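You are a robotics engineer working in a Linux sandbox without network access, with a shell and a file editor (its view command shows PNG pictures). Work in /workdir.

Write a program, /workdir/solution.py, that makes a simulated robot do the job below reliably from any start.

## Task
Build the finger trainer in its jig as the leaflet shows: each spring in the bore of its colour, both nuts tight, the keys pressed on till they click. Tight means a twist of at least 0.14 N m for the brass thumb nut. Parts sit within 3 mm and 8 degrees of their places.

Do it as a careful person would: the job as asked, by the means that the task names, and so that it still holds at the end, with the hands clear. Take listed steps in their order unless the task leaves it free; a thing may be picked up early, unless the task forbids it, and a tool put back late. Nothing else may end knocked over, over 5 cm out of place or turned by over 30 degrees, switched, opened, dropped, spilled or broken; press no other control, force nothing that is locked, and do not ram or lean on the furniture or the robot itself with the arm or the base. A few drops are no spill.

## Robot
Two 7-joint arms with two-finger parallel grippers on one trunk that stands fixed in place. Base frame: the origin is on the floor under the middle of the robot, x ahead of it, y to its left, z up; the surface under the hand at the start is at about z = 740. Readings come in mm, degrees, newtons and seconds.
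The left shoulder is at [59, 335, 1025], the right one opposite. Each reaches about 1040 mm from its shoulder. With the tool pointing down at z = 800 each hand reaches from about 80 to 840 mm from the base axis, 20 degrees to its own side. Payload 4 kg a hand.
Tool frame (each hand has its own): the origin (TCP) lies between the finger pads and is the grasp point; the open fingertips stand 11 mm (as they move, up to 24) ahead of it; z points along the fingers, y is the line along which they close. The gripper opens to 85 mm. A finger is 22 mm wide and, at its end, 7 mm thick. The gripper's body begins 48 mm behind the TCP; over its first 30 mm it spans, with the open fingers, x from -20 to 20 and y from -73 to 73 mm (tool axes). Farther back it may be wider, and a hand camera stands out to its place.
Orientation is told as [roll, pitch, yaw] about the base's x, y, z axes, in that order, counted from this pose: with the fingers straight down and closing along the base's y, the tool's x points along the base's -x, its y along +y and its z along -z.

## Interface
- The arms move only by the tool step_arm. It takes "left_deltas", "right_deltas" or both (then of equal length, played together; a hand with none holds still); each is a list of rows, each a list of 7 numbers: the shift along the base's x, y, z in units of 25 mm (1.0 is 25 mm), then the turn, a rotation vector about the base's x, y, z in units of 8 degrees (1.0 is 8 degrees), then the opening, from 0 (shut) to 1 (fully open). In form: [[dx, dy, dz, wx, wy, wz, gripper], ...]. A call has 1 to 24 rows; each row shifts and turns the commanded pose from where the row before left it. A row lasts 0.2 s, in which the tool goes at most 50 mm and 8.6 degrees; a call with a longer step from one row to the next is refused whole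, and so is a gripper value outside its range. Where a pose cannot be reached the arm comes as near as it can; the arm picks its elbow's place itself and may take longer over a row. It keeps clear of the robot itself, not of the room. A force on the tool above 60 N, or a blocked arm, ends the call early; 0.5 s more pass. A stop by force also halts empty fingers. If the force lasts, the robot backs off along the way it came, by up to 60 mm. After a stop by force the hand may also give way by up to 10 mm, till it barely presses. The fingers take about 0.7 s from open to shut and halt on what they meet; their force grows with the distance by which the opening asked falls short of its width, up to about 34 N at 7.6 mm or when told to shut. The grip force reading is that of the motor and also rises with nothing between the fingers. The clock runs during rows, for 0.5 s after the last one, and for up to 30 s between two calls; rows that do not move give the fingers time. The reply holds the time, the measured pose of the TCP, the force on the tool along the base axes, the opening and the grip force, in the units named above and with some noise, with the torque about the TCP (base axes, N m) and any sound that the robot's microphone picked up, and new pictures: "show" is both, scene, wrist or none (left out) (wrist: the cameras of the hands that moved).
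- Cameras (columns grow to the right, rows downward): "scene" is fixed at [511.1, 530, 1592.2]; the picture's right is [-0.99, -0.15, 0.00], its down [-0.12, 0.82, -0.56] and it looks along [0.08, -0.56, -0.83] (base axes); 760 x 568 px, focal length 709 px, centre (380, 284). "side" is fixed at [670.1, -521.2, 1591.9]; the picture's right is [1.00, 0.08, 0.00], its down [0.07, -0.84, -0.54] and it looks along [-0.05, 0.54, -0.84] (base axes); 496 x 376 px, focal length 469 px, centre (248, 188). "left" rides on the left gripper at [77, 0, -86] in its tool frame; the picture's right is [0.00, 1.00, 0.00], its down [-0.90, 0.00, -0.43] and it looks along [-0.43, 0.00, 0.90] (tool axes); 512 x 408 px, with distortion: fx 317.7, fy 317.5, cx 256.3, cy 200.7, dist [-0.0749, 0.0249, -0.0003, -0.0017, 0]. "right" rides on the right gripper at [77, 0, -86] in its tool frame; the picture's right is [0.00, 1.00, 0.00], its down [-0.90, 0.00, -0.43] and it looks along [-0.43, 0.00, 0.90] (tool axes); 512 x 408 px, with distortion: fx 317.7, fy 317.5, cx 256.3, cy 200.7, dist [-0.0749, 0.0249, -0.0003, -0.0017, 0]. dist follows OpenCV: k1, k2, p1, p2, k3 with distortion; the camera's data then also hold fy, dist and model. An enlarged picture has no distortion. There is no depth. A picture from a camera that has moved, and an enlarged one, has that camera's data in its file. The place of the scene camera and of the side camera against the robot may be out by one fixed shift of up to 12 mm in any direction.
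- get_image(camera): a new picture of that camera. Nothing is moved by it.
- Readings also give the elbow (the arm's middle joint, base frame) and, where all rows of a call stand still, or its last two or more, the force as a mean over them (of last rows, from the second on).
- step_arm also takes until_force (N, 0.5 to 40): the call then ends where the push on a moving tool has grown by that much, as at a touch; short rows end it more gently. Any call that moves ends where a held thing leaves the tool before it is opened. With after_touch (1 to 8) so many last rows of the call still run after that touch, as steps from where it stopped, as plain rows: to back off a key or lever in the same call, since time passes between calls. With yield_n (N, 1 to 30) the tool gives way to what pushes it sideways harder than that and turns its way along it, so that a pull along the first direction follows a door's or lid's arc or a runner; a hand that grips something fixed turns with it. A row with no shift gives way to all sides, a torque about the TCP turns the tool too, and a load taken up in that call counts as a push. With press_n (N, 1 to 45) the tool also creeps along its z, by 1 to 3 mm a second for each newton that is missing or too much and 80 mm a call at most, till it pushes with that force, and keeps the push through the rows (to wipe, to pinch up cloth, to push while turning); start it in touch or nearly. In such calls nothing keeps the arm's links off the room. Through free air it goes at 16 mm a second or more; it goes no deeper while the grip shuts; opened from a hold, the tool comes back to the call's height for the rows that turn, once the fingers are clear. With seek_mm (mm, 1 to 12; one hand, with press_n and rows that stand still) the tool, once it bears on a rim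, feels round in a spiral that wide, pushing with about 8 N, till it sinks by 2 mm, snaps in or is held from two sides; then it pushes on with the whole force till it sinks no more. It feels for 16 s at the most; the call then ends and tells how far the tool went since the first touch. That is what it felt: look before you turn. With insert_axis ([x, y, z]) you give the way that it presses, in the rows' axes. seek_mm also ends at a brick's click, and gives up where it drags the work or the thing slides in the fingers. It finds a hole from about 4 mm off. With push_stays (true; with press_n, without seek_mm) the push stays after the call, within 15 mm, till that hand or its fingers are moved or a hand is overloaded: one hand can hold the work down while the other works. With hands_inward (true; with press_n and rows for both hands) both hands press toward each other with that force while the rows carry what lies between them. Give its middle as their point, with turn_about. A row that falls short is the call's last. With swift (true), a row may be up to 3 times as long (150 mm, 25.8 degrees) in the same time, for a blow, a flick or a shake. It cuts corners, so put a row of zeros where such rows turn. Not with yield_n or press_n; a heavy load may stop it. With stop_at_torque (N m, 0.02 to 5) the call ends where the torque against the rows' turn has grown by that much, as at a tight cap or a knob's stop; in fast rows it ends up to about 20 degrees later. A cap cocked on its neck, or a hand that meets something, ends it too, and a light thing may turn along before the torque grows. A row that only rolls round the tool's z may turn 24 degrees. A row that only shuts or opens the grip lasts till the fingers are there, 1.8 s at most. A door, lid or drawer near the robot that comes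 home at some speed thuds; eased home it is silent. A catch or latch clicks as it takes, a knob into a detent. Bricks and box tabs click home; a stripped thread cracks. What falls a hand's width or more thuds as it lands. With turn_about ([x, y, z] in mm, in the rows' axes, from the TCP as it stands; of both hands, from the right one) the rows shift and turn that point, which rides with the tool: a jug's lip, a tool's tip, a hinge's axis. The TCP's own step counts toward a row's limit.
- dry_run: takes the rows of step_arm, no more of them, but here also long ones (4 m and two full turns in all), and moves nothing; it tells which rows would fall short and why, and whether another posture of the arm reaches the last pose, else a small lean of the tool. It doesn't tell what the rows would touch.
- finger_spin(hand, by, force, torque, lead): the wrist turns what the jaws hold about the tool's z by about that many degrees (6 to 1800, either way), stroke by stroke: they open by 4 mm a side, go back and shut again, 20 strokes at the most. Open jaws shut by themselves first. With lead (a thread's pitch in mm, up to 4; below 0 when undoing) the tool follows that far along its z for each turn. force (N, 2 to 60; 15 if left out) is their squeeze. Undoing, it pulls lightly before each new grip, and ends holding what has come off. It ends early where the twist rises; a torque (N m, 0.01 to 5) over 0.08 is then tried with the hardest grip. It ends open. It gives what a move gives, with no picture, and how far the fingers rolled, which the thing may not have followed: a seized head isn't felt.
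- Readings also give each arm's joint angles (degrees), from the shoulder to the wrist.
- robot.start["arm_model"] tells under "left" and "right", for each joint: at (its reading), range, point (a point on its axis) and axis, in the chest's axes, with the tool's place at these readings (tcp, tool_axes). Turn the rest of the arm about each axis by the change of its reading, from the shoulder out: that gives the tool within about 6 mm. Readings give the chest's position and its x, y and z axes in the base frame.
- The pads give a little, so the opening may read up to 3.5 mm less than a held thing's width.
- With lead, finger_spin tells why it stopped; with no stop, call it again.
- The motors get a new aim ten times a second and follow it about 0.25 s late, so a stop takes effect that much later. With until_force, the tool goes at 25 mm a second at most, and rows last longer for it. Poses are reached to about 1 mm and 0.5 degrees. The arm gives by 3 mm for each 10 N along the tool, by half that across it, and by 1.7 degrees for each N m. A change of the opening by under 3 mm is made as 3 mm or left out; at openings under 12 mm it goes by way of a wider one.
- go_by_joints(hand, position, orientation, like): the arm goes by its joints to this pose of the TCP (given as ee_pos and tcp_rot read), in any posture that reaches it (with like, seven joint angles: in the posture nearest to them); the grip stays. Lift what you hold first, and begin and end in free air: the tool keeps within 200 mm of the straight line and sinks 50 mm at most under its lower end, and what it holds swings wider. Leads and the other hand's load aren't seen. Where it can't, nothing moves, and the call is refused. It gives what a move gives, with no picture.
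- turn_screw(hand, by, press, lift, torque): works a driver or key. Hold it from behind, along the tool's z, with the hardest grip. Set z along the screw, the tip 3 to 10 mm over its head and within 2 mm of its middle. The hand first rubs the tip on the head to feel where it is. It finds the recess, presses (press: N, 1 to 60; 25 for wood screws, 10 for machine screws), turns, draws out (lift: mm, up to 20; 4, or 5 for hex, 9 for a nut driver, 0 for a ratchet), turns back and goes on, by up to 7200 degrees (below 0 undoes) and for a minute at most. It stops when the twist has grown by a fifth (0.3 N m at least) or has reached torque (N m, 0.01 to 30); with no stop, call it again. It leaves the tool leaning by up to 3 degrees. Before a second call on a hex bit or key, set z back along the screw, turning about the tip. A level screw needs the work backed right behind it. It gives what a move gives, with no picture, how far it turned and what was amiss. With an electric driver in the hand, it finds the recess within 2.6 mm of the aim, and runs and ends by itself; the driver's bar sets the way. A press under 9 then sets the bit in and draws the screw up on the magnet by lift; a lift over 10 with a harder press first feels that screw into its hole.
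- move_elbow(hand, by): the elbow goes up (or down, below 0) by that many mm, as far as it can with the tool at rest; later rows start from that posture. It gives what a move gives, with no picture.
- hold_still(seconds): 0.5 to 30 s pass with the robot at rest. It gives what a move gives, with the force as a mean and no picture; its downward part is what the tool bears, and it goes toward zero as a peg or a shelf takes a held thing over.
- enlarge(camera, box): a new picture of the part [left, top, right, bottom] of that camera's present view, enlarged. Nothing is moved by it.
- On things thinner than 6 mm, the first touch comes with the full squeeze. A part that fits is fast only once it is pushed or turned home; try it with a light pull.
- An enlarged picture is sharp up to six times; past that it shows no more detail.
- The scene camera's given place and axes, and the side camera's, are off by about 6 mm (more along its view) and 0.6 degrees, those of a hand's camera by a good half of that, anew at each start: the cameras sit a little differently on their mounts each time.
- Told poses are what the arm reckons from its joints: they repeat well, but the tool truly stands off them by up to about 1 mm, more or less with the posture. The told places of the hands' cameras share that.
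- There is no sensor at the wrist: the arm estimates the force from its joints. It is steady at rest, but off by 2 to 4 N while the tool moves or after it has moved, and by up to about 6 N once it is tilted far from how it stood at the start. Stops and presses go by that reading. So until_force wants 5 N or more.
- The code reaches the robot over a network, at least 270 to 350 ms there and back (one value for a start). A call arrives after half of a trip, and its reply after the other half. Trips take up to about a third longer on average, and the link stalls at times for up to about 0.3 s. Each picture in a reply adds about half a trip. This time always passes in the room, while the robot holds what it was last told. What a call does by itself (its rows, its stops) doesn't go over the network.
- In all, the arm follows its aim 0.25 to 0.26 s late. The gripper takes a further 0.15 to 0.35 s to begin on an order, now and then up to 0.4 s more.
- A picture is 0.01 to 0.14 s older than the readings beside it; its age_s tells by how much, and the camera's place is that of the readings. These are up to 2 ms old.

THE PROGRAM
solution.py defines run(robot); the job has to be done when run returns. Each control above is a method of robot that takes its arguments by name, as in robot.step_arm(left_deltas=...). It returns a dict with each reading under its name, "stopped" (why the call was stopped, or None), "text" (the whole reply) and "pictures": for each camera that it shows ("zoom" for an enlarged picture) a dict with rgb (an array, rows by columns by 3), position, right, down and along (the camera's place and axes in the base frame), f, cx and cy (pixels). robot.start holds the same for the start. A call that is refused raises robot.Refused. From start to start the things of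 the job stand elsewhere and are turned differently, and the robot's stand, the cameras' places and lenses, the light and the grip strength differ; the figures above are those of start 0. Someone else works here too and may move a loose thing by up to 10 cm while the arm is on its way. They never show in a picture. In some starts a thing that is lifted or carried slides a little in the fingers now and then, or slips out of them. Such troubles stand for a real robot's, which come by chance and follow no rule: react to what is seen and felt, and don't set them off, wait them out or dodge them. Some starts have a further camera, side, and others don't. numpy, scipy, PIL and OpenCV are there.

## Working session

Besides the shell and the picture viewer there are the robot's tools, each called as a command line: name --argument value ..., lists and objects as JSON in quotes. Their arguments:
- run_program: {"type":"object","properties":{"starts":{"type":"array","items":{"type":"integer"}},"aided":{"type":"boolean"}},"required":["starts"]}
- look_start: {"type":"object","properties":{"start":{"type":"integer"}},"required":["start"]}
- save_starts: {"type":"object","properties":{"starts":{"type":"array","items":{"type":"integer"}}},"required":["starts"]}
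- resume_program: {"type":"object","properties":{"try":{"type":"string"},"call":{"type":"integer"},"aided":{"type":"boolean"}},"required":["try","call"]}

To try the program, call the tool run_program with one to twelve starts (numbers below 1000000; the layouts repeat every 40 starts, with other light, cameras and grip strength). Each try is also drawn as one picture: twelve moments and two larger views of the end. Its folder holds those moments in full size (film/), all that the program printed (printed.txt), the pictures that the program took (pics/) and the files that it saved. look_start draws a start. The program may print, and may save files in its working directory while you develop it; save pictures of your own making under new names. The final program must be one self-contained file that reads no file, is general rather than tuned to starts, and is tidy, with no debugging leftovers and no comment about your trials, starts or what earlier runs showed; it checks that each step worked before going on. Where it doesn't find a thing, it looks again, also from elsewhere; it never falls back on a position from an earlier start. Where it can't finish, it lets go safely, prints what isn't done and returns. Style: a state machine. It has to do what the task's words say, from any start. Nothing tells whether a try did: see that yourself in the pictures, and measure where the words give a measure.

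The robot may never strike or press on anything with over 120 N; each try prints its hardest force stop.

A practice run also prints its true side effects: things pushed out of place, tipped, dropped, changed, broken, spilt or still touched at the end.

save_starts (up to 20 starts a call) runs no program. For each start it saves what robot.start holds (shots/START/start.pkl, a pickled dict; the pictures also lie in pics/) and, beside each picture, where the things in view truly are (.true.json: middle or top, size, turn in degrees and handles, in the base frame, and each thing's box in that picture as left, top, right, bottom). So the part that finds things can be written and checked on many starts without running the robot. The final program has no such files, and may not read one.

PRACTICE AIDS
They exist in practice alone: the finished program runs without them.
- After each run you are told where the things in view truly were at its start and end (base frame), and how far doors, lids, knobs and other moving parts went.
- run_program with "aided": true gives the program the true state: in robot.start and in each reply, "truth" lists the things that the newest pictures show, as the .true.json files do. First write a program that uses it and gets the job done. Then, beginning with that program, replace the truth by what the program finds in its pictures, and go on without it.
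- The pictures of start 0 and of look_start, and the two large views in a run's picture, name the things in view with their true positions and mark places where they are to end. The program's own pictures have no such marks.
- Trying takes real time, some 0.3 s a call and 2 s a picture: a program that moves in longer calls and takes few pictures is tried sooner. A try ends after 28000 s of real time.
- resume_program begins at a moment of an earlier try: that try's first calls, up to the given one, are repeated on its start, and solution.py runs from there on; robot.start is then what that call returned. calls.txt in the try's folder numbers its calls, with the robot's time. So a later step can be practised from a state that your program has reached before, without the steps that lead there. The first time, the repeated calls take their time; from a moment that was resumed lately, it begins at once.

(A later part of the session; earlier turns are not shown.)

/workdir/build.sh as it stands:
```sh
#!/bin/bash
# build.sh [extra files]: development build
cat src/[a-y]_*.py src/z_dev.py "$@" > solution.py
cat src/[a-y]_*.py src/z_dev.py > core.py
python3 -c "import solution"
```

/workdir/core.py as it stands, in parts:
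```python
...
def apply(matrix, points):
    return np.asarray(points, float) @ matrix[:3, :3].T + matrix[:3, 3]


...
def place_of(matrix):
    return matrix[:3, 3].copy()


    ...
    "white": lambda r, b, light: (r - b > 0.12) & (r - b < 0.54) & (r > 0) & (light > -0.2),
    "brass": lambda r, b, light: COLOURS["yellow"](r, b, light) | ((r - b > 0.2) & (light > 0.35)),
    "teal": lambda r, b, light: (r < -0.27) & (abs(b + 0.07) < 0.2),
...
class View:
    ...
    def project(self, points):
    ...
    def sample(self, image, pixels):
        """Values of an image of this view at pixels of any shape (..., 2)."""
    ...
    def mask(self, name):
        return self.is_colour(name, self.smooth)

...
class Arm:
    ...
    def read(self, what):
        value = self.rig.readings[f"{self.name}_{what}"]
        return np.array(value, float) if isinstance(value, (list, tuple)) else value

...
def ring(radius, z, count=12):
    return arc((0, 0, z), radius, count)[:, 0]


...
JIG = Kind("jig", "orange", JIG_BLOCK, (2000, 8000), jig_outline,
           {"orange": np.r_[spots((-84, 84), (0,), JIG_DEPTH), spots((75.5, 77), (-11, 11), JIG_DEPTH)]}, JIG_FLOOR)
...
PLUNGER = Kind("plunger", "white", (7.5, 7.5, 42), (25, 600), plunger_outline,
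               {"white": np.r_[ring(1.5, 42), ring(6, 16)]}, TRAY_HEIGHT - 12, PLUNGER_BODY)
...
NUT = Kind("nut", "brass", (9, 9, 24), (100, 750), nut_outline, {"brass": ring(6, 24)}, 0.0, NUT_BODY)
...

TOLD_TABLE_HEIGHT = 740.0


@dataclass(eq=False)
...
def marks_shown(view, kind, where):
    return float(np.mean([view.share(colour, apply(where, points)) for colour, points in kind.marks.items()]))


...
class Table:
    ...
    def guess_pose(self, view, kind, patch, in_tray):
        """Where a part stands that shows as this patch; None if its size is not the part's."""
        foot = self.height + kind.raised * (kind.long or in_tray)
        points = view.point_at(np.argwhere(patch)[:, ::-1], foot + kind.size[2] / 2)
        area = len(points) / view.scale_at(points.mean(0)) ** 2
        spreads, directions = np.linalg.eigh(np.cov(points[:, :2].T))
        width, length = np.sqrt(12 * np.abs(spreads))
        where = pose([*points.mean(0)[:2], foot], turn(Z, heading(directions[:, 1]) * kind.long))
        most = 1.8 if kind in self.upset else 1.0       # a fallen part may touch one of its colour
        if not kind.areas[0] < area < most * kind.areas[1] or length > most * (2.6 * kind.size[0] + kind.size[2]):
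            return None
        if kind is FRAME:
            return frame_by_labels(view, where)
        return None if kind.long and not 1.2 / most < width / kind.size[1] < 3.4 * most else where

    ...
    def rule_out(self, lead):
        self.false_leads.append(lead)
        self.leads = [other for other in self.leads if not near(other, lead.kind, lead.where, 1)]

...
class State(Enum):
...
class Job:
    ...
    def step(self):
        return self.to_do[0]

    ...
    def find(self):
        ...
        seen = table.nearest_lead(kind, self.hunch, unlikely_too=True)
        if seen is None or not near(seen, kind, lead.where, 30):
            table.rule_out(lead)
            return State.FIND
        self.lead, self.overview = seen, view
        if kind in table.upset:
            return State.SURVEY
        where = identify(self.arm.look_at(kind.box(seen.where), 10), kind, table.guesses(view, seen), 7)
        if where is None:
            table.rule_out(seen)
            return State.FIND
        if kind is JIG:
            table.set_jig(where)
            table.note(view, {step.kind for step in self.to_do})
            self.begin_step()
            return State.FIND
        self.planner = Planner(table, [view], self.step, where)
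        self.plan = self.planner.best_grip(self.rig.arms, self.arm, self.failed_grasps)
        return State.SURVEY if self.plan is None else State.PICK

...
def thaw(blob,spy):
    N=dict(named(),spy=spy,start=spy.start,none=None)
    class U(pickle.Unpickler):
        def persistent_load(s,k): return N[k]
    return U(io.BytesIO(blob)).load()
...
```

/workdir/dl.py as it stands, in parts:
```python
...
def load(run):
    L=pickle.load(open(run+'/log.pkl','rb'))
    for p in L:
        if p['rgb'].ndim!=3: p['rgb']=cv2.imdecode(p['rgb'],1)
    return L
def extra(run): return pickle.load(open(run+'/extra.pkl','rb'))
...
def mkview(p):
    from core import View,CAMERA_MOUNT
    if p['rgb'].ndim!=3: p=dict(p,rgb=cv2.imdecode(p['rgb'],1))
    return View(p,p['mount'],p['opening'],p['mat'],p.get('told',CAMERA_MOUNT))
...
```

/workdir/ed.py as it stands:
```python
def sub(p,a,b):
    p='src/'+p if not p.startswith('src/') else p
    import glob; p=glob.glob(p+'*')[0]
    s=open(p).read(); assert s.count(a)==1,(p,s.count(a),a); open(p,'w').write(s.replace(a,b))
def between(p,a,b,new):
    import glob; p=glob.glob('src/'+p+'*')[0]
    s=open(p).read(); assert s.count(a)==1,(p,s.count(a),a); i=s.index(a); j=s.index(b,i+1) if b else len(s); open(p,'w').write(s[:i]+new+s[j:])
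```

View /workdir/view/a.png

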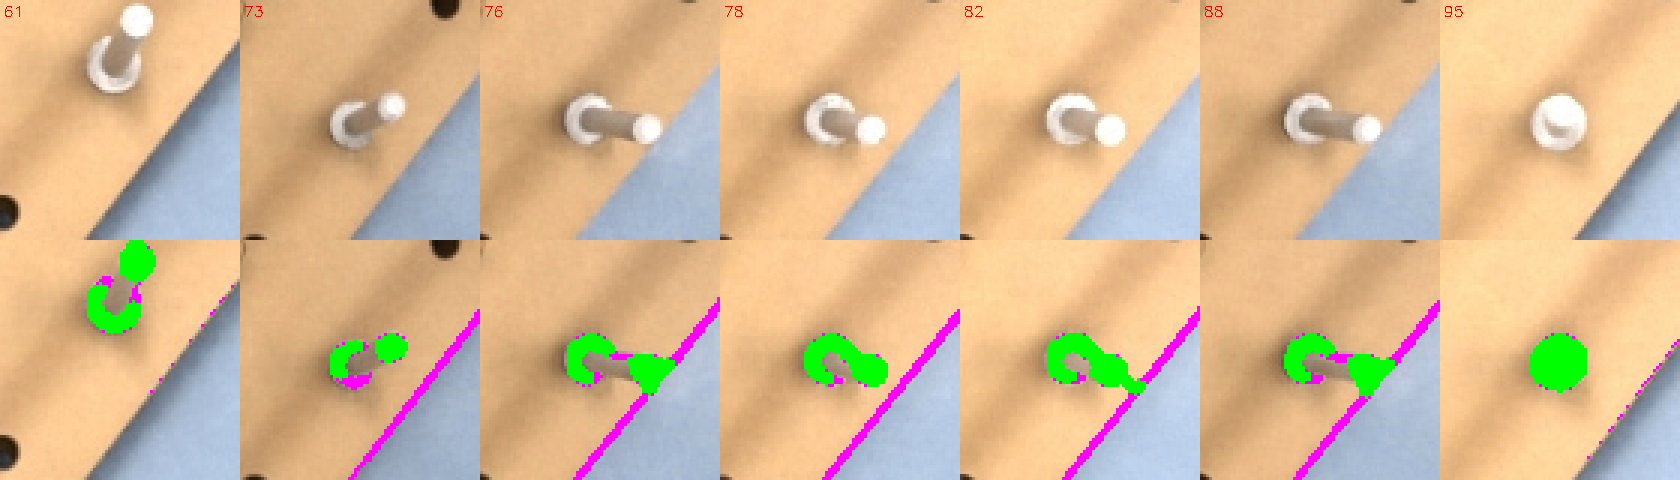

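```bash
cd /workdir; grep -n "pic5[0-9] \|pic6[0-9] \|pic7[0-9] \|^FIND\|^SEARCH" runs/023_start9/trace.txt | awk -F: '$1>235 && $1<420' | cut -c1-170 | head -70; python3 - <<'EOF'
import dl,core,pickle
from core import *
E=dl.extra('runs/023_start9')
class S: start=pickle.load(open('shots/9/start.pkl','rb'))
for n in sorted(E['states']):
    job,st=thaw(E['states'][n],S)
    if job.to_do and job.step.kind is PLUNGER and len(job.to_do)<=11 and st in(State.FIND,State.SEARCH):
        print(n,st.name,len(job.to_do),[(place_of(l.where)[:2].round().tolist(),bool(l.likely)) for l in job.table.leads if l.kind is PLUNGER],'false',[place_of(l.where)[:2].round().tolist() for l in job.table.false_leads])
EOF
```

```text
236:FIND [put a plunger on the green spring] call 147 t=234
238:    fit43 pic56 plunger_outline [584.08 211.75 745.12] yaw 0.0 lean [0. 0.] q0.76 marks 1.00
242:    fit44 pic57 plunger_outline [583.95 211.46 745.05] yaw 90.0 lean [-0.  0.] q0.87 marks 1.00
249:    fit45 pic58 plunger_outline [702.39  -3.42 848.34] yaw 90.1 lean [-0.1 -0.1] q1.00
251:    fit46 pic59 spring_top_outline [701.44 -11.21 758.18] yaw -90.0 lean [-0. -0.] q1.00
266:    fit47 pic60 plunger_outline [701.93 -11.25 786.19] yaw -90.0 lean [-0. -0.] q0.80 marks 1.00
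269:FIND [put a plunger on the red spring] call 167 t=263
271:    fit48 pic62 plunger_outline [614.08 251.76 745.13] yaw 0.0 lean [-0.  0.] q0.78 marks 1.00
275:    fit49 pic63 plunger_outline [613.81 251.44 745.06] yaw 90.0 lean [-0. -0.] q0.96 marks 1.00
282:    fit50 pic64 plunger_outline [702.43  18.51 848.26] yaw 90.0 lean [-0.1 -0.6] q1.00
284:    fit51 pic65 spring_top_outline [701.49  10.66 758.18] yaw -90.0 lean [-0. -0.] q1.00
296:    fit52 pic66 plunger_outline [701.72  10.47 786.17] yaw -90.0 lean [-0. -0.] q0.91 marks 1.00
299:FIND [put a plunger on the yellow spring] call 184 t=290
300:SEARCH [put a plunger on the yellow spring] call 184 t=290
302:FIND [put a plunger on the yellow spring] call 186 t=293
303:SEARCH [put a plunger on the yellow spring] call 186 t=293
305:FIND [put a plunger on the yellow spring] call 188 t=297
306:SEARCH [put a plunger on the yellow spring] call 188 t=297
309:FIND [put a plunger on the yellow spring] call 191 t=303
311:FIND [put a plunger on the yellow spring] call 193 t=306
312:SEARCH [put a plunger on the yellow spring] call 193 t=306
314:FIND [put a plunger on the yellow spring] call 195 t=310
315:SEARCH [put a plunger on the yellow spring] call 195 t=310
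317:FIND [put a plunger on the yellow spring] call 197 t=314
318:SEARCH [put a plunger on the yellow spring] call 197 t=314
321:FIND [put a plunger on the yellow spring] call 200 t=320
324:    fit53 pic75 plunger_outline [ 733.18 -110.48  741.14] yaw 0.0 lean [-0.  0.] q0.48 marks 0.46
325:FIND [put a plunger on the yellow spring] call 204 t=327
328:    fit54 pic77 plunger_outline [732.97 109.77 741.14] yaw 0.0 lean [-0. -0.] q0.44 marks 0.79
329:FIND [put a plunger on the yellow spring] call 208 t=334
331:    fit55 pic79 plunger_outline [668.24 109.66 741.14] yaw -0.0 lean [ 0. -0.] q0.43 marks 0.42
332:FIND [put a plunger on the yellow spring] call 211 t=337
333:SEARCH [put a plunger on the yellow spring] call 211 t=337
335:FIND [put a plunger on the yellow spring] call 213 t=341
336:SEARCH [put a plunger on the yellow spring] call 213 t=341
338:FIND [put a plunger on the yellow spring] call 215 t=345
345:FIND [put a plunger on the yellow spring] call 224 t=354
352:FIND [put a plunger on the yellow spring] call 233 t=368
354:FIND [put a plunger on the yellow spring] call 235 t=374
388:FIND [put on the guide plate] call 258 t=412
186 FIND 10 [([731.0, -106.0], False), ([669.0, -106.0], False), ([732.0, 105.0], False)] false [[554.0, 172.0]]
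188 FIND 10 [([731.0, -106.0], False), ([669.0, -106.0], False), ([732.0, 105.0], False)] false [[554.0, 172.0]]
191 FIND 10 [([732.0, 105.0], False), ([801.0, -94.0], True)] false [[554.0, 172.0]]
193 FIND 10 [([732.0, 105.0], False), ([734.0, -109.0], False)] false [[554.0, 172.0], [801.0, -94.0]]
195 FIND 10 [([732.0, 105.0], False), ([734.0, -109.0], False)] false [[554.0, 172.0], [801.0, -94.0]]
197 FIND 10 [([732.0, 105.0], False), ([731.0, -106.0], False), ([669.0, -106.0], False)] false [[554.0, 172.0], [801.0, -94.0]]
200 FIND 10 [([731.0, -106.0], False), ([669.0, -106.0], False), ([731.0, 110.0], False), ([670.0, 111.0], False)] false [[554.0, 172.0], [801.0, -94.0]]
204 FIND 10 [([731.0, 110.0], False), ([670.0, 111.0], False)] false [[554.0, 172.0], [801.0, -94.0], [733.0, -109.0]]
208 FIND 10 [([671.0, 107.0], False), ([540.0, 174.0], True)] false [[554.0, 172.0], [801.0, -94.0], [733.0, -109.0], [733.0, 107.0]]
211 FIND 10 [] false [[554.0, 172.0], [801.0, -94.0], [733.0, -109.0], [733.0, 107.0], [669.0, 107.0]]
213 FIND 10 [] false []
215 FIND 10 [([667.0, 105.0], True)] false []
224 FIND 10 [([832.0, 29.0], True), ([709.0, 47.0], True), ([884.0, 136.0], True), ([730.0, 107.0], True), ([551.0, 172.0], True)] false [[669.0, 107.0]]
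233 FIND 10 [([833.0, 31.0], True), ([560.0, 169.0], True), ([540.0, 174.0], True)] false [[669.0, 107.0], [733.0, 107.0]]
235 FIND 10 [([560.0, 169.0], True), ([540.0, 174.0], True)] false [[669.0, 107.0], [733.0, 107.0], [833.0, 31.0]]
```

```bash
cd /workdir; grep -n "^FIND.*plunger on the blue" -A6 runs/023_start9/trace.txt | cut -c1-170 | head -30; cat sf.py; python3 - <<'EOF'
import dl
E=dl.extra('runs/023_start9'); print([(k,f[0],f[1],round(f[3],2)) for k,f in enumerate(E['fits']) if 30<k<45])
EOF
```

```text
203:FIND [put a plunger on the blue spring] call 127 t=204
204-  #128 207.8 l  10x [-181.9  166.2   38.7]  -> [519.0, 214.9, 923.8] [0.1, 18.1, 90.1] F[1.2, 0.2, 1.5] w22.4  
205-    fit37 pic48 plunger_outline [523.86 131.93 745.13] yaw 0.0 lean [0. 0.] q0.74 marks 1.00
206-    plan [523.86 131.93 745.13] yaw 90.0 lean [0. 0.] tilt 0 rest None w 7.6 24 crowd 0.0 left [ 90. -18.   0.] flip 180 stretch 481 cpu 0.1
207-PICK [put a plunger on the blue spring] call 130 t=208
208-  #131 211.2 l  6x [  4.3 -76.  -94.9]  -> [523.3, 138.5, 829.1] [0.2, 18.0, 90.1] F[2.1, -0.5, 1.3] w22.4  
209-    fit38 pic49 plunger_outline [523.71 131.48 745.06] yaw 90.0 lean [-0. -0.] q0.89 marks 1.00
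import sys,glob,core,dl,numpy as np
from core import *
run=glob.glob('runs/'+sys.argv[1]+'*')[0]; L=dl.load(run); E=dl.extra(run)
sel=eval(sys.argv[2]) if len(sys.argv)>2 else None
items=[]
for k,(i,o,T,q) in enumerate(E['fits']):
    if sel is not None and k not in sel: continue
    if i is None or o=='<lambda>': continue
    p=L[i]; v=dl.mkview(p)
    items.append((v,[({k.name:k for k in (FRAME,PLATE,PLUNGER,NUT,KEY,*SPRINGS.values())}[o[5:]].body.outline if o[:5]=='body:' else getattr(core,o),T)],f'{k}/{i} {o} {q:.2f}'))
dl.draw(items,'view/a.png',int(sys.argv[3]) if len(sys.argv)>3 else 4,float(sys.argv[4]) if len(sys.argv)>4 else .75)
[(31, 40, 'spring_top_outline', 1.0), (32, 42, 'spring_outline', 0.9), (33, 43, 'spring_outline', 0.87), (34, 44, 'spring_outline', 0.9), (35, 45, 'bore_outline', 1.0), (36, 46, 'spring_top_outline', 1.0), (37, 48, 'plunger_outline', 0.74), (38, 49, 'plunger_outline', 0.89), (39, 50, 'plunger_outline', 0.97), (40, 51, 'spring_top_outline', 1.0), (41, 52, 'plunger_outline', 0.85), (42, 54, 'plunger_outline', 0.56), (43, 56, 'plunger_outline', 0.76), (44, 57, 'plunger_outline', 0.87)]
```

```bash
cd /workdir; sed -n 231,236p runs/023_start9/trace.txt | cut -c1-170; python3 sf.py 023_start9 "[37,42,43,48]" 2 1.3
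```

```text
    TRUTH [([614.0, 252.0, 765.0], -127.0, 0), ([583.0, 212.0, 765.0], -127.0, 0), ([553.0, 173.0, 765.0], -127.0, 0), ([702.0, -32.0, 807.0], -128.0, 0)]
NEXT_STEP [put a plunger on the blue spring] call 144 t=231
FIND [put a plunger on the green spring] call 144 t=231
  #145 234.5 l  11x [-151.5  272.2   26.9]  -> [548.3, 254.4, 923.1] [0.1, 18.0, 90.2] F[1.3, -0.8, 0.7] w17.6  
    fit42 pic54 plunger_outline [553.98 171.92 745.13] yaw 0.0 lean [-0.  0.] q0.56 marks 1.00
FIND [put a plunger on the green spring] call 147 t=234
```

View /workdir/view/a.png

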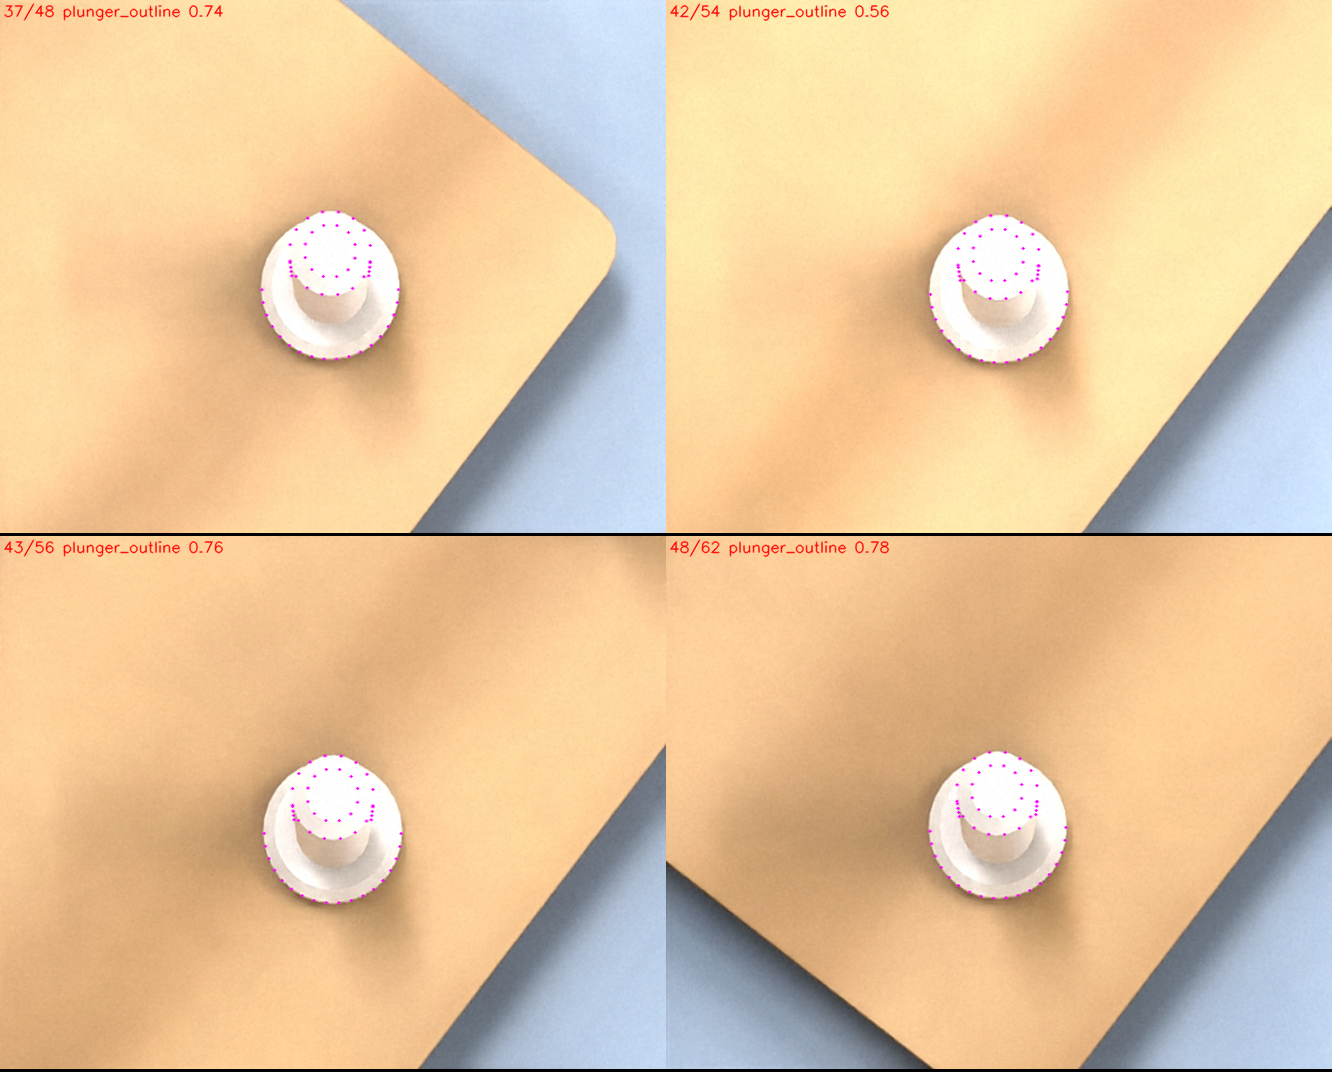

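```bash
cd /workdir; cat > t30.py <<'EOF'
import glob,re,sys,collections,numpy as np
D=collections.defaultdict(list)
for pat in sys.argv[1:]:
  for f in sorted(glob.glob(f'runs/{pat}*/trace.txt')):
    st=None; L=open(f).read().split('\n'); chaos=False
    for n,l in enumerate(L):
        m=re.match(r'([A-Z_]+) \[',l)
        if m: st=m.group(1)
        m=re.match(r'\s+fit(\d+) pic\d+ (\w+) .* q([\d.]+)(?: marks ([\d.]+))?',l)
        if m:
            if n+1<len(L) and re.match(r'\s+fit\d+ pic\d+ '+m.group(2)+' ',L[n+1]): continue
            D[st,m.group(2)].append((float(m.group(3)),float(m.group(4) or 'nan'),f.split('/')[1][:3]+'s'+f.split('/')[1][9:]+':'+m.group(1)))
for k,v in sorted(D.items()):
    v.sort(); q=np.array([a[0] for a in v]); mk=sorted((a for a in v if a[1]==a[1] and a[0]>.6),key=lambda a:a[1])
    print(k,len(v),f'med {np.median(q):.2f}',[(a[0],a[2]) for a in v[:4]],'| marks',[(a[1],a[2]) for a in mk[:3]])
EOF
ls runs | cut -c1-3 | sort | uniq -c | tr '\n' ' '; echo; python3 t30.py 014 015 016 017 019 02
```

```text
      1 003       1 004       1 005       1 006       7 007       1 008       1 009       1 010       1 011       1 012       1 013       3 014       2 015       1 016       6 017       6 018       2 019       6 020       6 021       6 022       6 023 
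('AIM', 'bore_outline') 111 med 1.00 [(1.0, '015s0:20'), (1.0, '015s0:25'), (1.0, '015s0:30'), (1.0, '015s0:35')] | marks []
('AIM', 'filled_frame_outline') 37 med 0.48 [(0.33, '015s0:75'), (0.34, '016s0:8'), (0.37, '015s1:81'), (0.39, '016s0:11')] | marks []
('AIM', 'frame_outline') 43 med 0.89 [(0.68, '014s1:11'), (0.7, '015s1:14'), (0.79, '014s0:10'), (0.79, '015s0:14')] | marks []
('AIM', 'jig_outline') 43 med 1.00 [(0.7, '014s1:12'), (0.71, '014s2:11'), (0.72, '014s0:13'), (0.72, '014s0:17')] | marks []
('AIM', 'key_outline') 41 med 1.00 [(0.84, '020s16:106'), (0.89, '017s3:99'), (0.91, '017s2:110'), (0.91, '017s3:106')] | marks []
('AIM', 'nut_outline') 20 med 0.88 [(0.67, '023s19:74'), (0.8, '023s9:88'), (0.83, '017s3:76'), (0.83, '020s16:69')] | marks []
('AIM', 'plate_outline') 37 med 0.74 [(0.46, '016s0:7'), (0.54, '016s0:10'), (0.58, '016s0:13'), (0.6, '015s0:86')] | marks []
('AIM', 'plunger_outline') 121 med 0.93 [(0.36, '017s3:62'), (0.36, '017s5:59'), (0.41, '017s3:48'), (0.42, '017s3:60')] | marks []
('AIM', 'plunger_top_outline') 41 med 0.96 [(0.62, '017s3:107'), (0.67, '017s2:101'), (0.79, '017s3:100'), (0.83, '017s3:93')] | marks []
('AIM', 'spring_outline') 111 med 0.85 [(0.72, '023s13:24'), (0.73, '023s13:19'), (0.75, '022s2:25'), (0.76, '017s7:24')] | marks []
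('AIM', 'spring_top_outline') 120 med 1.00 [(0.0, '017s5:44'), (0.0, '017s5:47'), (0.0, '017s5:50'), (0.0, '017s5:69')] | marks []
('AIM', 'stud_outline') 20 med 0.79 [(0.64, '017s7:69'), (0.67, '017s2:74'), (0.68, '016s0:24'), (0.68, '017s3:82')] | marks []
('CHECK', 'filled_frame_outline') 11 med 0.45 [(0.38, '020s12:66'), (0.4, '020s21:68'), (0.41, '020s12:70'), (0.41, '020s21:66')] | marks []
('CHECK', 'frame_top_outline') 40 med 0.88 [(0.2, '014s1:19'), (0.22, '014s1:21'), (0.24, '014s1:17'), (0.26, '014s1:13')] | marks [(0.79, '023s9:16'), (1.0, '017s3:16'), (1.0, '015s1:16')]
('CHECK', 'jig_outline') 9 med 0.49 [(0.41, '014s1:14'), (0.42, '014s1:16'), (0.45, '014s1:18'), (0.45, '014s1:20')] | marks []
('CHECK', 'key_outline') 31 med 1.00 [(0.48, '017s2:103'), (0.59, '017s2:105'), (0.69, '020s16:108'), (0.75, '017s3:108')] | marks [(1.0, '020s16:108'), (1.0, '017s3:108'), (1.0, '016s0:53')]
('CHECK', 'nut_top_outline') 20 med 0.92 [(0.82, '017s3:78'), (0.84, '017s2:75'), (0.84, '016s0:20'), (0.87, '017s7:70')] | marks [(0.58, '017s3:78'), (0.58, '017s2:75'), (0.58, '023s19:70')]
('CHECK', 'plate_edge_outline') 21 med 0.63 [(0.55, '020s15:65'), (0.57, '017s2:70'), (0.57, '020s15:67'), (0.58, '020s12:65')] | marks [(0.7, '023s13:65'), (0.8, '020s16:66'), (0.8, '023s19:65')]
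('CHECK', 'plunger_outline') 103 med 0.96 [(0.45, '017s5:76'), (0.5, '017s5:54'), (0.57, '017s2:53'), (0.69, '017s5:83')] | marks [(0.96, '022s3:63'), (1.0, '017s5:83'), (1.0, '017s2:47')]
('CHECK', 'plunger_top_outline') 1 med 0.38 [(0.38, '017s2:104')] | marks []
('CHECK', 'spring_top_outline') 113 med 1.00 [(0.53, '017s5:77'), (0.78, '022s6:37'), (0.84, '022s2:40'), (0.84, '022s3:46')] | marks [(1.0, '022s6:37'), (1.0, '022s2:40'), (1.0, '022s3:46')]
('FIND', 'frame_outline') 35 med 0.80 [(0.62, '020s15:11'), (0.67, '014s1:8'), (0.67, '020s17:11'), (0.68, '014s0:8')] | marks [(0.88, '023s9:11'), (1.0, '020s15:11'), (1.0, '014s1:8')]
('FIND', 'jig_outline') 35 med 1.00 [(0.7, '014s1:7'), (0.71, '014s0:7'), (0.72, '014s2:7'), (1.0, '015s0:9')] | marks [(0.67, '014s1:7'), (0.67, '014s0:7'), (0.67, '014s2:7')]
('FIND', 'key_outline') 31 med 0.98 [(0.89, '020s12:109'), (0.93, '017s2:91'), (0.93, '023s19:90'), (0.93, '023s9:97')] | marks [(1.0, '020s12:109'), (1.0, '017s2:91'), (1.0, '023s19:90')]
('FIND', 'nut_outline') 21 med 0.93 [(0.89, '017s3:74'), (0.91, '016s0:16'), (0.91, '017s7:71'), (0.91, '017s7:73')] | marks [(1.0, '017s3:74'), (1.0, '016s0:16'), (1.0, '017s7:71')]
('FIND', 'plate_outline') 21 med 0.34 [(0.2, '015s1:61'), (0.25, '015s1:65'), (0.26, '015s0:61'), (0.26, '016s0:3')] | marks []
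('FIND', 'plunger_outline') 128 med 0.89 [(0.36, '017s5:93'), (0.36, '017s8:79'), (0.38, '017s8:55'), (0.38, '017s8:60')] | marks [(0.79, '017s5:90'), (0.88, '017s8:75'), (0.92, '017s8:37')]
('FIND', 'spring_outline') 121 med 0.82 [(0.21, '022s3:48'), (0.26, '017s3:33'), (0.31, '017s3:32'), (0.32, '022s3:47')] | marks [(1.0, '017s7:22'), (1.0, '021s5:25'), (1.0, '017s2:22')]
('GIVE_UP', 'key_outline') 1 med 1.00 [(1.0, '023s9:166')] | marks []
('GIVE_UP', 'plunger_outline') 1 med 0.76 [(0.76, '017s6:60')] | marks []
('INSPECT', 'key_outline') 1 med 0.69 [(0.69, '016s0:84')] | marks []
('INSPECT', 'nut_top_outline') 1 med 0.83 [(0.83, '016s0:72')] | marks []
('INSPECT', 'plate_edge_outline') 1 med 0.58 [(0.58, '016s0:66')] | marks []
('MEASURE', 'built_outline') 44 med 0.88 [(0.79, '017s2:87'), (0.8, '017s2:84'), (0.8, '017s2:106'), (0.82, '017s2:96')] | marks []
('MEASURE', 'key_outline') 26 med 1.00 [(0.55, '017s2:107'), (0.68, '017s2:97'), (0.68, '017s3:96'), (0.7, '017s2:121')] | marks []
('MEASURE', 'nut_top_outline') 18 med 1.00 [(0.92, '017s7:80'), (0.92, '023s19:79'), (0.92, '023s23:85'), (0.95, '017s3:86')] | marks []
('PICK', 'frame_outline') 44 med 0.91 [(0.69, '014s1:9'), (0.73, '015s1:13'), (0.76, '015s0:13'), (0.77, '014s0:9')] | marks [(1.0, '014s1:9'), (1.0, '015s1:13'), (1.0, '015s0:13')]
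('PICK', 'key_outline') 44 med 0.98 [(0.39, '017s2:90'), (0.39, '017s7:85'), (0.8, '016s0:55'), (0.83, '020s16:105')] | marks [(1.0, '016s0:55'), (1.0, '020s16:105'), (1.0, '017s2:109')]
('PICK', 'nut_outline') 27 med 0.96 [(0.0, '023s9:75'), (0.85, '023s13:73'), (0.87, '023s13:67'), (0.87, '023s9:82')] | marks [(0.25, '023s23:77'), (0.42, '020s16:73'), (0.42, '023s13:84')]
('PICK', 'outline') 103 med 0.71 [(0.39, '021s6:34'), (0.47, '022s6:30'), (0.49, '022s3:96'), (0.54, '022s2:52')] | marks []
('PICK', 'plate_outline') 20 med 0.95 [(0.7, '016s0:5'), (0.73, '015s0:63'), (0.75, '015s1:67'), (0.89, '020s17:62')] | marks [(0.8, '016s0:5'), (0.8, '020s17:62'), (0.8, '020s16:62')]
('PICK', 'plunger_outline') 123 med 0.96 [(0.52, '017s8:67'), (0.57, '017s8:76'), (0.71, '017s5:91'), (0.81, '017s2:49')] | marks [(0.62, '022s3:60'), (0.67, '017s5:91'), (0.96, '017s2:43')]
('PICK', 'spring_outline') 131 med 0.85 [(0.68, '022s2:37'), (0.68, '022s2:54'), (0.68, '022s3:43'), (0.69, '022s6:28')] | marks [(0.92, '022s6:39'), (0.92, '023s13:18'), (0.92, '022s4:43')]
('PICK', 'tipped_frame_outline') 27 med 0.62 [(0.57, '021s1:15'), (0.57, '021s4:21'), (0.57, '021s4:23'), (0.58, '021s6:15')] | marks []
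('SET_DOWN', 'key_outline') 4 med 1.00 [(1.0, '023s9:122'), (1.0, '023s9:141'), (1.0, '023s9:154'), (1.0, '023s9:163')] | marks []
('TIGHTEN', 'nut_top_outline') 24 med 1.00 [(0.64, '016s0:31'), (0.92, '016s0:43'), (0.97, '017s7:81'), (1.0, '016s0:28')] | marks []
```

```bash
cd /workdir; python3 t30.py 021 022 023 | cut -c1-260; grep -h "^CHECK.*plate" -A3 runs/02[03]*/trace.txt | grep fit | cut -c1-150
```

```text
('AIM', 'bore_outline') 55 med 1.00 [(1.0, '021s3:27'), (1.0, '021s3:32'), (1.0, '021s5:23'), (1.0, '021s5:28')] | marks []
('AIM', 'filled_frame_outline') 4 med 0.72 [(0.66, '023s13:64'), (0.7, '023s19:64'), (0.74, '023s9:70'), (0.76, '023s23:69')] | marks []
('AIM', 'frame_outline') 17 med 0.88 [(0.86, '021s1:21'), (0.87, '021s6:21'), (0.87, '022s1:21'), (0.87, '022s4:21')] | marks []
('AIM', 'jig_outline') 17 med 1.00 [(1.0, '021s1:22'), (1.0, '021s2:15'), (1.0, '021s3:22'), (1.0, '021s5:18')] | marks []
('AIM', 'key_outline') 17 med 1.00 [(1.0, '023s19:85'), (1.0, '023s19:108'), (1.0, '023s19:115'), (1.0, '023s19:124')] | marks []
('AIM', 'nut_outline') 8 med 0.87 [(0.67, '023s19:74'), (0.8, '023s9:88'), (0.84, '023s19:68'), (0.87, '023s13:74')] | marks []
('AIM', 'plate_outline') 4 med 0.86 [(0.77, '023s23:68'), (0.86, '023s13:63'), (0.87, '023s9:69'), (0.92, '023s19:63')] | marks []
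('AIM', 'plunger_outline') 52 med 0.96 [(0.83, '022s4:83'), (0.83, '023s10:59'), (0.87, '021s5:42'), (0.87, '022s2:74')] | marks []
('AIM', 'plunger_top_outline') 17 med 0.97 [(0.94, '023s19:125'), (0.94, '023s9:138'), (0.94, '023s9:151'), (0.94, '023s9:160')] | marks []
('AIM', 'spring_outline') 55 med 0.86 [(0.72, '023s13:24'), (0.73, '023s13:19'), (0.75, '022s2:25'), (0.76, '022s2:55')] | marks []
('AIM', 'spring_top_outline') 52 med 1.00 [(0.78, '022s3:85'), (0.78, '022s4:77'), (0.81, '022s2:75'), (0.88, '022s2:67')] | marks []
('AIM', 'stud_outline') 8 med 0.79 [(0.68, '023s9:84'), (0.75, '023s13:75'), (0.75, '023s23:81'), (0.79, '023s13:86')] | marks []
('CHECK', 'frame_top_outline') 17 med 0.88 [(0.85, '021s3:23'), (0.85, '021s5:19'), (0.86, '022s3:23'), (0.87, '022s1:23')] | marks [(0.79, '023s9:16'), (1.0, '021s3:23'), (1.0, '021s5:19')]
('CHECK', 'key_outline') 6 med 1.00 [(1.0, '023s19:110'), (1.0, '023s19:117'), (1.0, '023s19:126'), (1.0, '023s19:87')] | marks [(1.0, '023s19:110'), (1.0, '023s19:117'), (1.0, '023s19:126')]
('CHECK', 'nut_top_outline') 8 med 0.94 [(0.89, '023s19:70'), (0.89, '023s23:75'), (0.89, '023s9:85'), (0.92, '023s13:76')] | marks [(0.58, '023s19:70'), (0.83, '023s13:76'), (1.0, '023s23:75')]
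('CHECK', 'plate_edge_outline') 4 med 1.00 [(0.93, '023s9:71'), (1.0, '023s13:65'), (1.0, '023s19:65'), (1.0, '023s23:70')] | marks [(0.7, '023s13:65'), (0.8, '023s19:65'), (1.0, '023s9:71')]
('CHECK', 'plunger_outline') 52 med 0.96 [(0.76, '023s9:62'), (0.8, '023s9:47'), (0.85, '023s9:41'), (0.89, '022s6:61')] | marks [(0.96, '022s3:63'), (1.0, '023s9:62'), (1.0, '023s9:47')]
('CHECK', 'spring_top_outline') 55 med 1.00 [(0.78, '022s6:37'), (0.84, '022s2:40'), (0.84, '022s3:46'), (0.88, '022s4:54')] | marks [(1.0, '022s6:37'), (1.0, '022s2:40'), (1.0, '022s3:46')]
('FIND', 'frame_outline') 18 med 0.79 [(0.7, '023s23:11'), (0.71, '021s1:11'), (0.71, '022s1:11'), (0.73, '023s13:11')] | marks [(0.88, '023s9:11'), (1.0, '023s23:11'), (1.0, '021s1:11')]
('FIND', 'jig_outline') 18 med 1.00 [(1.0, '021s1:9'), (1.0, '021s2:9'), (1.0, '021s3:9'), (1.0, '021s4:9')] | marks [(1.0, '021s1:9'), (1.0, '021s2:9'), (1.0, '021s3:9')]
('FIND', 'key_outline') 5 med 0.95 [(0.93, '023s19:90'), (0.93, '023s9:97'), (0.95, '023s13:94'), (0.95, '023s19:83')] | marks [(1.0, '023s19:90'), (1.0, '023s9:97'), (1.0, '023s13:94')]
('FIND', 'nut_outline') 7 med 0.96 [(0.91, '023s13:66'), (0.93, '023s23:71'), (0.93, '023s23:76'), (0.96, '023s19:66')] | marks [(1.0, '023s13:66'), (1.0, '023s23:71'), (1.0, '023s23:76')]
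('FIND', 'plate_outline') 6 med 0.34 [(0.32, '023s23:60'), (0.33, '023s10:70'), (0.34, '023s13:60'), (0.34, '023s19:60')] | marks []
('FIND', 'plunger_outline') 36 med 0.94 [(0.43, '023s9:55'), (0.44, '023s9:54'), (0.48, '023s9:53'), (0.56, '023s9:42')] | marks [(0.96, '023s23:52'), (0.96, '023s13:37'), (1.0, '022s6:50')]
('FIND', 'spring_outline') 61 med 0.82 [(0.21, '022s3:48'), (0.32, '022s3:47'), (0.66, '021s5:25'), (0.68, '021s2:17')] | marks [(1.0, '021s5:25'), (1.0, '021s2:17'), (1.0, '023s19:22')]
('GIVE_UP', 'key_outline') 1 med 1.00 [(1.0, '023s9:166')] | marks []
('MEASURE', 'built_outline') 14 med 0.99 [(0.91, '023s13:89'), (0.95, '023s23:87'), (0.97, '023s19:88'), (0.97, '023s19:111')] | marks []
('MEASURE', 'key_outline') 6 med 0.91 [(0.8, '023s19:89'), (0.91, '023s19:119'), (0.91, '023s19:128'), (0.91, '023s9:105')] | marks []
('MEASURE', 'nut_top_outline') 8 med 0.98 [(0.92, '023s19:79'), (0.92, '023s23:85'), (0.97, '023s13:90'), (0.97, '023s9:96')] | marks []
('PICK', 'frame_outline') 27 med 0.90 [(0.82, '021s1:20'), (0.82, '021s6:20'), (0.83, '022s4:20'), (0.85, '021s3:13')] | marks [(1.0, '021s1:20'), (1.0, '021s6:20'), (1.0, '022s4:20')]
('PICK', 'key_outline') 18 med 0.98 [(0.93, '023s19:107'), (0.93, '023s9:100'), (0.93, '023s9:98'), (0.95, '023s13:95')] | marks [(1.0, '023s19:107'), (1.0, '023s9:100'), (1.0, '023s9:98')]
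('PICK', 'nut_outline') 13 med 0.91 [(0.0, '023s9:75'), (0.85, '023s13:73'), (0.87, '023s13:67'), (0.87, '023s9:82')] | marks [(0.25, '023s23:77'), (0.42, '023s13:84'), (0.67, '023s13:78')]
('PICK', 'outline') 103 med 0.71 [(0.39, '021s6:34'), (0.47, '022s6:30'), (0.49, '022s3:96'), (0.54, '022s2:52')] | marks []
('PICK', 'plate_outline') 8 med 1.00 [(0.97, '023s23:64'), (0.99, '023s19:62'), (0.99, '023s23:62'), (1.0, '023s20:62')] | marks [(0.9, '023s20:62'), (0.9, '023s9:68'), (1.0, '023s19:62')]
('PICK', 'plunger_outline') 67 med 0.98 [(0.85, '022s6:58'), (0.87, '022s2:78'), (0.87, '022s2:83'), (0.87, '023s9:44')] | marks [(0.62, '022s3:60'), (1.0, '022s6:58'), (1.0, '022s2:78')]
('PICK', 'spring_outline') 75 med 0.85 [(0.68, '022s2:37'), (0.68, '022s2:54'), (0.68, '022s3:43'), (0.69, '022s6:28')] | marks [(0.92, '022s6:39'), (0.92, '023s13:18'), (0.92, '022s4:43')]
('PICK', 'tipped_frame_outline') 27 med 0.62 [(0.57, '021s1:15'), (0.57, '021s4:21'), (0.57, '021s4:23'), (0.58, '021s6:15')] | marks []
('SET_DOWN', 'key_outline') 4 med 1.00 [(1.0, '023s9:122'), (1.0, '023s9:141'), (1.0, '023s9:154'), (1.0, '023s9:163')] | marks []
('TIGHTEN', 'nut_top_outline') 8 med 1.00 [(1.0, '023s13:88'), (1.0, '023s13:91'), (1.0, '023s19:77'), (1.0, '023s19:80')] | marks []
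    fit65 pic71 plate_edge_outline [701.4   -1.59 803.7 ] yaw -89.5 lean [-0.  0.] q0.58
    fit66 pic72 filled_frame_outline [701.62  -1.57 750.71] yaw -89.3 lean [-0.  0.] q0.38
    fit67 pic73 plate_edge_outline [701.4   -1.37 803.58] yaw -89.5 lean [-0.  0.] q0.61
    fit68 pic74 filled_frame_outline [701.59  -1.57 750.78] yaw -89.4 lean [-0.  0.] q0.43
    fit69 pic75 plate_edge_outline [701.13  -1.21 803.44] yaw -89.8 lean [-0.  0.] q0.65
    fit70 pic76 filled_frame_outline [702.    -1.48 750.85] yaw -89.4 lean [-0.  0.] q0.41
    fit71 pic77 plate_edge_outline [700.81  -1.25 803.19] yaw -89.8 lean [-0.  0.] q0.83 marks 0.90
    fit67 pic80 plate_edge_outline [701.67  -0.32 803.05] yaw -90.2 lean [0. 0.] q0.66
    fit68 pic81 filled_frame_outline [700.94  -0.16 750.24] yaw -90.0 lean [ 0. -0.] q0.53
    fit65 pic71 plate_edge_outline [699.39  -1.78 804.19] yaw -89.8 lean [0. 0.] q0.55
    fit66 pic72 filled_frame_outline [699.09  -1.5  751.17] yaw -90.2 lean [0. 0.] q0.45
    fit67 pic73 plate_edge_outline [699.14  -1.68 804.21] yaw -89.8 lean [0. 0.] q0.57
    fit68 pic74 filled_frame_outline [700.8   -1.52 751.29] yaw -88.5 lean [0. 0.] q0.46
    fit69 pic75 plate_edge_outline [698.72  -1.93 804.22] yaw -89.8 lean [0. 0.] q0.59
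    fit70 pic76 filled_frame_outline [698.76  -1.23 751.13] yaw -89.8 lean [0. 0.] q0.71
    fit66 pic75 plate_edge_outline [700.79  -1.6  803.76] yaw -90.0 lean [-0.  0.] q0.73 marks 0.80
    fit65 pic70 plate_edge_outline [699.99   0.76 803.08] yaw -89.1 lean [0. 0.] q0.62
    fit66 pic71 filled_frame_outline [700.2    0.77 750.24] yaw -89.4 lean [-0.  0.] q0.78
    fit65 pic75 plate_edge_outline [701.47  -0.59 804.11] yaw -89.9 lean [-0.  0.] q0.63
    fit66 pic76 filled_frame_outline [700.82  -0.34 751.39] yaw -90.2 lean [-0.  0.] q0.41
    fit67 pic77 plate_edge_outline [701.62  -0.45 804.13] yaw -89.8 lean [-0.  0.] q0.58
    fit68 pic78 filled_frame_outline [700.95   0.03 751.29] yaw -89.6 lean [-0.  0.] q0.40
    fit69 pic79 plate_edge_outline [700.38  -0.65 804.11] yaw -90.1 lean [0. 0.] q0.63
    fit70 pic80 filled_frame_outline [700.36  -0.12 751.25] yaw -89.9 lean [-0.  0.] q0.78
    fit65 pic70 plate_edge_outline [699.2    1.36 803.06] yaw -89.6 lean [ 0. -0.] q1.00 marks 0.70
    fit65 pic74 plate_edge_outline [702.08  -0.45 803.06] yaw -90.0 lean [-0.  0.] q1.00 marks 0.80
    fit70 pic87 plate_edge_outline [700.41   0.05 802.67] yaw -89.5 lean [ 0. -0.] q1.00 marks 1.00
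    fit71 pic110 plate_edge_outline [702.08   0.51 803.22] yaw -90.1 lean [ 0. -0.] q0.93 marks 1.00
```

```bash
cd /workdir; python3 - <<'EOF'
import dl,core,cv2
from core import *
ims=[]
for r,k in (('023_start23',77),('023_start13',84),('020_start16',73),('023_start19',70)):
    L=dl.load('runs/'+r); i,o,T,q=dl.extra('runs/'+r)['fits'][k]; v=dl.mkview(L[i])
    a=v.rgb[:,:,::-1]; m=a.copy(); m[v.mask('brass')]=(255,0,255)
    vals=v.sample(v.smooth,v.project(apply(T,ring(6,24)))); t=np.log(vals+4)-v.mat
    print(r,(t[:,0]-t[:,1]).round(2),(t[:,2]-t[:,1]).round(2),t[:,1].round(2),sep='\n  ')
    ims.append(cv2.resize(np.vstack([a,m]),(340,540)))
cv2.imwrite('view/a.png',np.hstack(ims))
EOF
```

```text
023_start23
  [0.41 0.49 0.49 0.51 0.49 0.49 0.51 0.51 0.53 0.52 0.4  0.43]
  [-0.99 -1.14 -1.23 -1.21 -1.13 -1.2  -1.22 -1.32 -1.35 -1.37 -0.97 -1.05]
  [-0.81 -1.24 -1.48 -1.32 -1.22 -1.25 -1.22 -1.3  -1.4  -1.39 -0.74 -0.91]
023_start13
  [0.39 0.42 0.48 0.49 0.49 0.52 0.5  0.56 0.49 0.52 0.37 0.37]
  [-0.9  -0.97 -1.05 -1.23 -1.15 -1.21 -1.22 -1.11 -1.15 -1.26 -0.9  -0.88]
  [-0.35 -0.95 -1.49 -1.79 -1.66 -1.6  -1.57 -1.68 -1.66 -1.84 -0.15 -0.12]
020_start16
  [0.44 0.44 0.47 0.51 0.49 0.5  0.5  0.5  0.5  0.53 0.43 0.44]
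  [-1.05 -1.03 -1.17 -1.29 -1.13 -1.19 -1.2  -1.26 -1.29 -1.29 -0.92 -0.97]
  [-0.89 -1.03 -1.37 -1.29 -1.22 -1.25 -1.31 -1.29 -1.32 -1.43 -0.74 -0.9 ]
023_start19
  [0.41 0.43 0.47 0.49 0.51 0.48 0.48 0.48 0.5  0.5  0.48 0.41]
  [-0.91 -0.94 -1.06 -1.09 -1.12 -1.11 -1.07 -1.13 -1.11 -1.09 -1.06 -0.92]
  [-0.45 -0.67 -1.08 -1.22 -1.34 -1.3  -1.2  -1.32 -1.25 -1.2  -1.08 -0.39]
```

View /workdir/view/a.png

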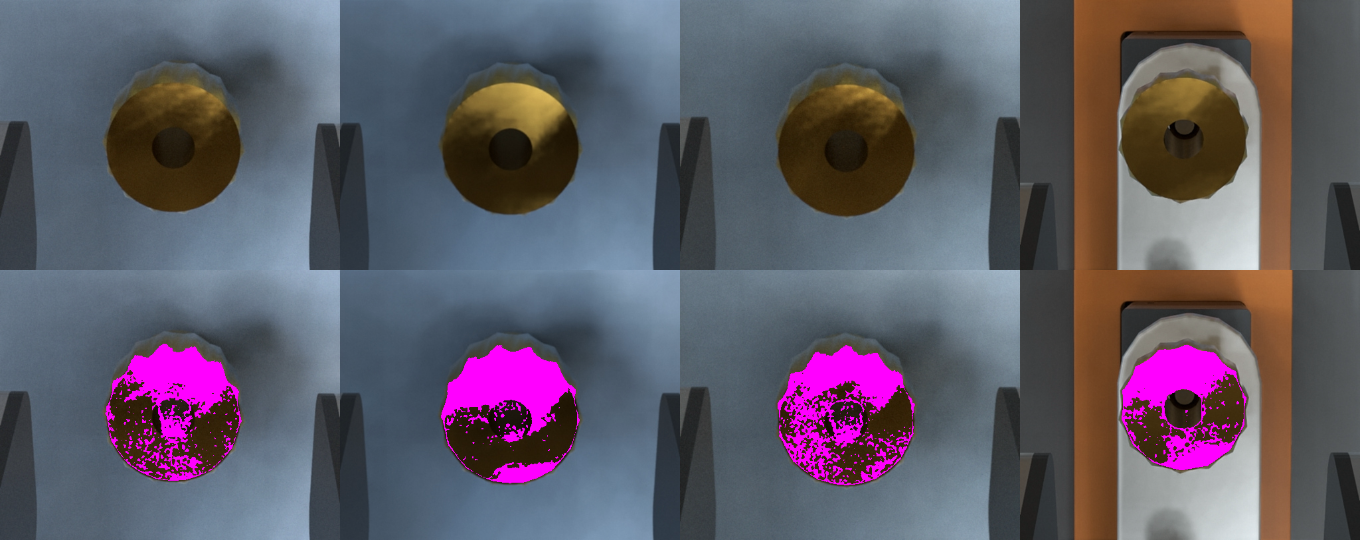

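```bash
cd /workdir; cat > p6.py <<'EOF'
from ed import *
sub('b_','''COLOURS["yellow"](r, b, light) | ((r - b > 0.2) & (light > 0.35)),''','''((r > 0.1) & (r < 0.6) & (b < -0.24 - 1.2 * r)) | ((r - b > 0.2) & (light > 0.35)),''')
sub('g_','''        if where is None:
            table.rule_out(seen)
            return State.FIND
''','''        if where is None and seen.likely and kind is not JIG:
            return State.SURVEY
        if where is None:
            table.rule_out(seen)
            return State.FIND
''')
sub('e_','''TOLD_TABLE_HEIGHT = 740.0
''','''TOLD_TABLE_HEIGHT = 740.0
WITHIN_REACH = (330.0, -560.0), (890.0, 560.0)
''')
sub('e_','''        if not kind.areas[0] < area''','''        if (where[:2, 3] < WITHIN_REACH[0]).any() or (where[:2, 3] > WITHIN_REACH[1]).any():
            return None
        if not kind.areas[0] < area''')
EOF
python3 p6.py; ./build.sh; python3 - <<'EOF'
import dl,core,cv2
from core import *
ims=[]
for r,k in (('023_start23',77),('023_start13',84),('020_start16',73),('023_start19',70),('023_start9',85),('023_start13',76)):
    L=dl.load('runs/'+r); i,o,T,q=dl.extra('runs/'+r)['fits'][k]; v=dl.mkview(L[i])
    a=v.rgb[:,:,::-1]; m=a.copy(); m[v.mask('brass')]=(255,0,255)
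    print(marks_shown(v,NUT,T)); ims.append(cv2.resize(np.vstack([a,m]),(250,400)))
cv2.imwrite('view/a.png',np.hstack(ims))
EOF
cat t5.py | head -30
```

```text
1.0
1.0
1.0
1.0
1.0
1.0
from core import *
import stats,pickle,time,collections,sys
class Fake:
    def __init__(s,i): s.start=pickle.load(open(f'shots/{i}/start.pkl','rb'))
def fakeview(arm,place,things):
    tool=arm.over([place[0],place[1]+25*arm.side,740+OVERVIEW_HEIGHT]); cam=tool@CAMERA_MOUNT
    p=dict(arm.lens); p.update(position=cam[:3,3],right=cam[:3,0],down=cam[:3,1],along=cam[:3,2],rgb=np.full((408,512,3),(120,150,180),np.uint8))
    v=View(p,CAMERA_MOUNT,30); im=p['rgb'].copy()
    for pts in things:
        if norm(pts.mean(0)[:2]-np.array(place[:2]))<260: im[v.covered_by(pts)]=(30,150,150)
    p['rgb']=im; v=View(p,CAMERA_MOUNT,30); v.mat=np.log(np.array([124,154,184.])); return v
def shape(t):
    T=pose([*t['centre'][:2],t['foot_top_z'][0]],turn(Z,t['yaw'])); a,b,h=t['size']
    return corners(T,a/2,b/2,h) if a>50 else apply(T,np.r_[ring(a/2,0),ring(a/2,h)])
if __name__=='__main__':
  C=collections.Counter(); t0=time.time()
  for i in range(40):
    rig=Rig(Fake(i)); T=stats.truth(i); tb=Table(); tb.set_jig(pose([700,0,750],turn(Z,-90))); arm=rig.left; s=''
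    left=list(T)
    for st in STEPS:
        if st.tighten: continue
        c=[t for t in left if st.kind.name in t['name']]
        if not c: continue
        t=min(c,key=lambda t:norm(np.array(t['centre'][:2])-[700,0])); P=pose([*t['centre'][:2],t['foot_top_z'][0]],turn(Z,t['yaw']*st.kind.long))
        if P[1,3]*arm.side<-20: arm=rig.left if P[1,3]>0 else rig.right
        v=fakeview(arm,place_of(P),[shape(x) for x in left]+[corners(tb.jig,*JIG_BASE,-10)]); left.remove(t)
        pl=Planner(tb,[v],st,P); plan=pl.best_grip(rig.arms,arm,[])
        if plan is None: s+=f" NONE:{st.kind.name}{t['centre'][:2]}"; continue
        arm=plan.arm; a=attitude_angles(plan.grasp[:3,:3]).round(); cr=pl.crowding(plan.grasp,plan.grip.opening)
        C[st.kind.name[-6:],arm.name[0],a[1]]+=1
```

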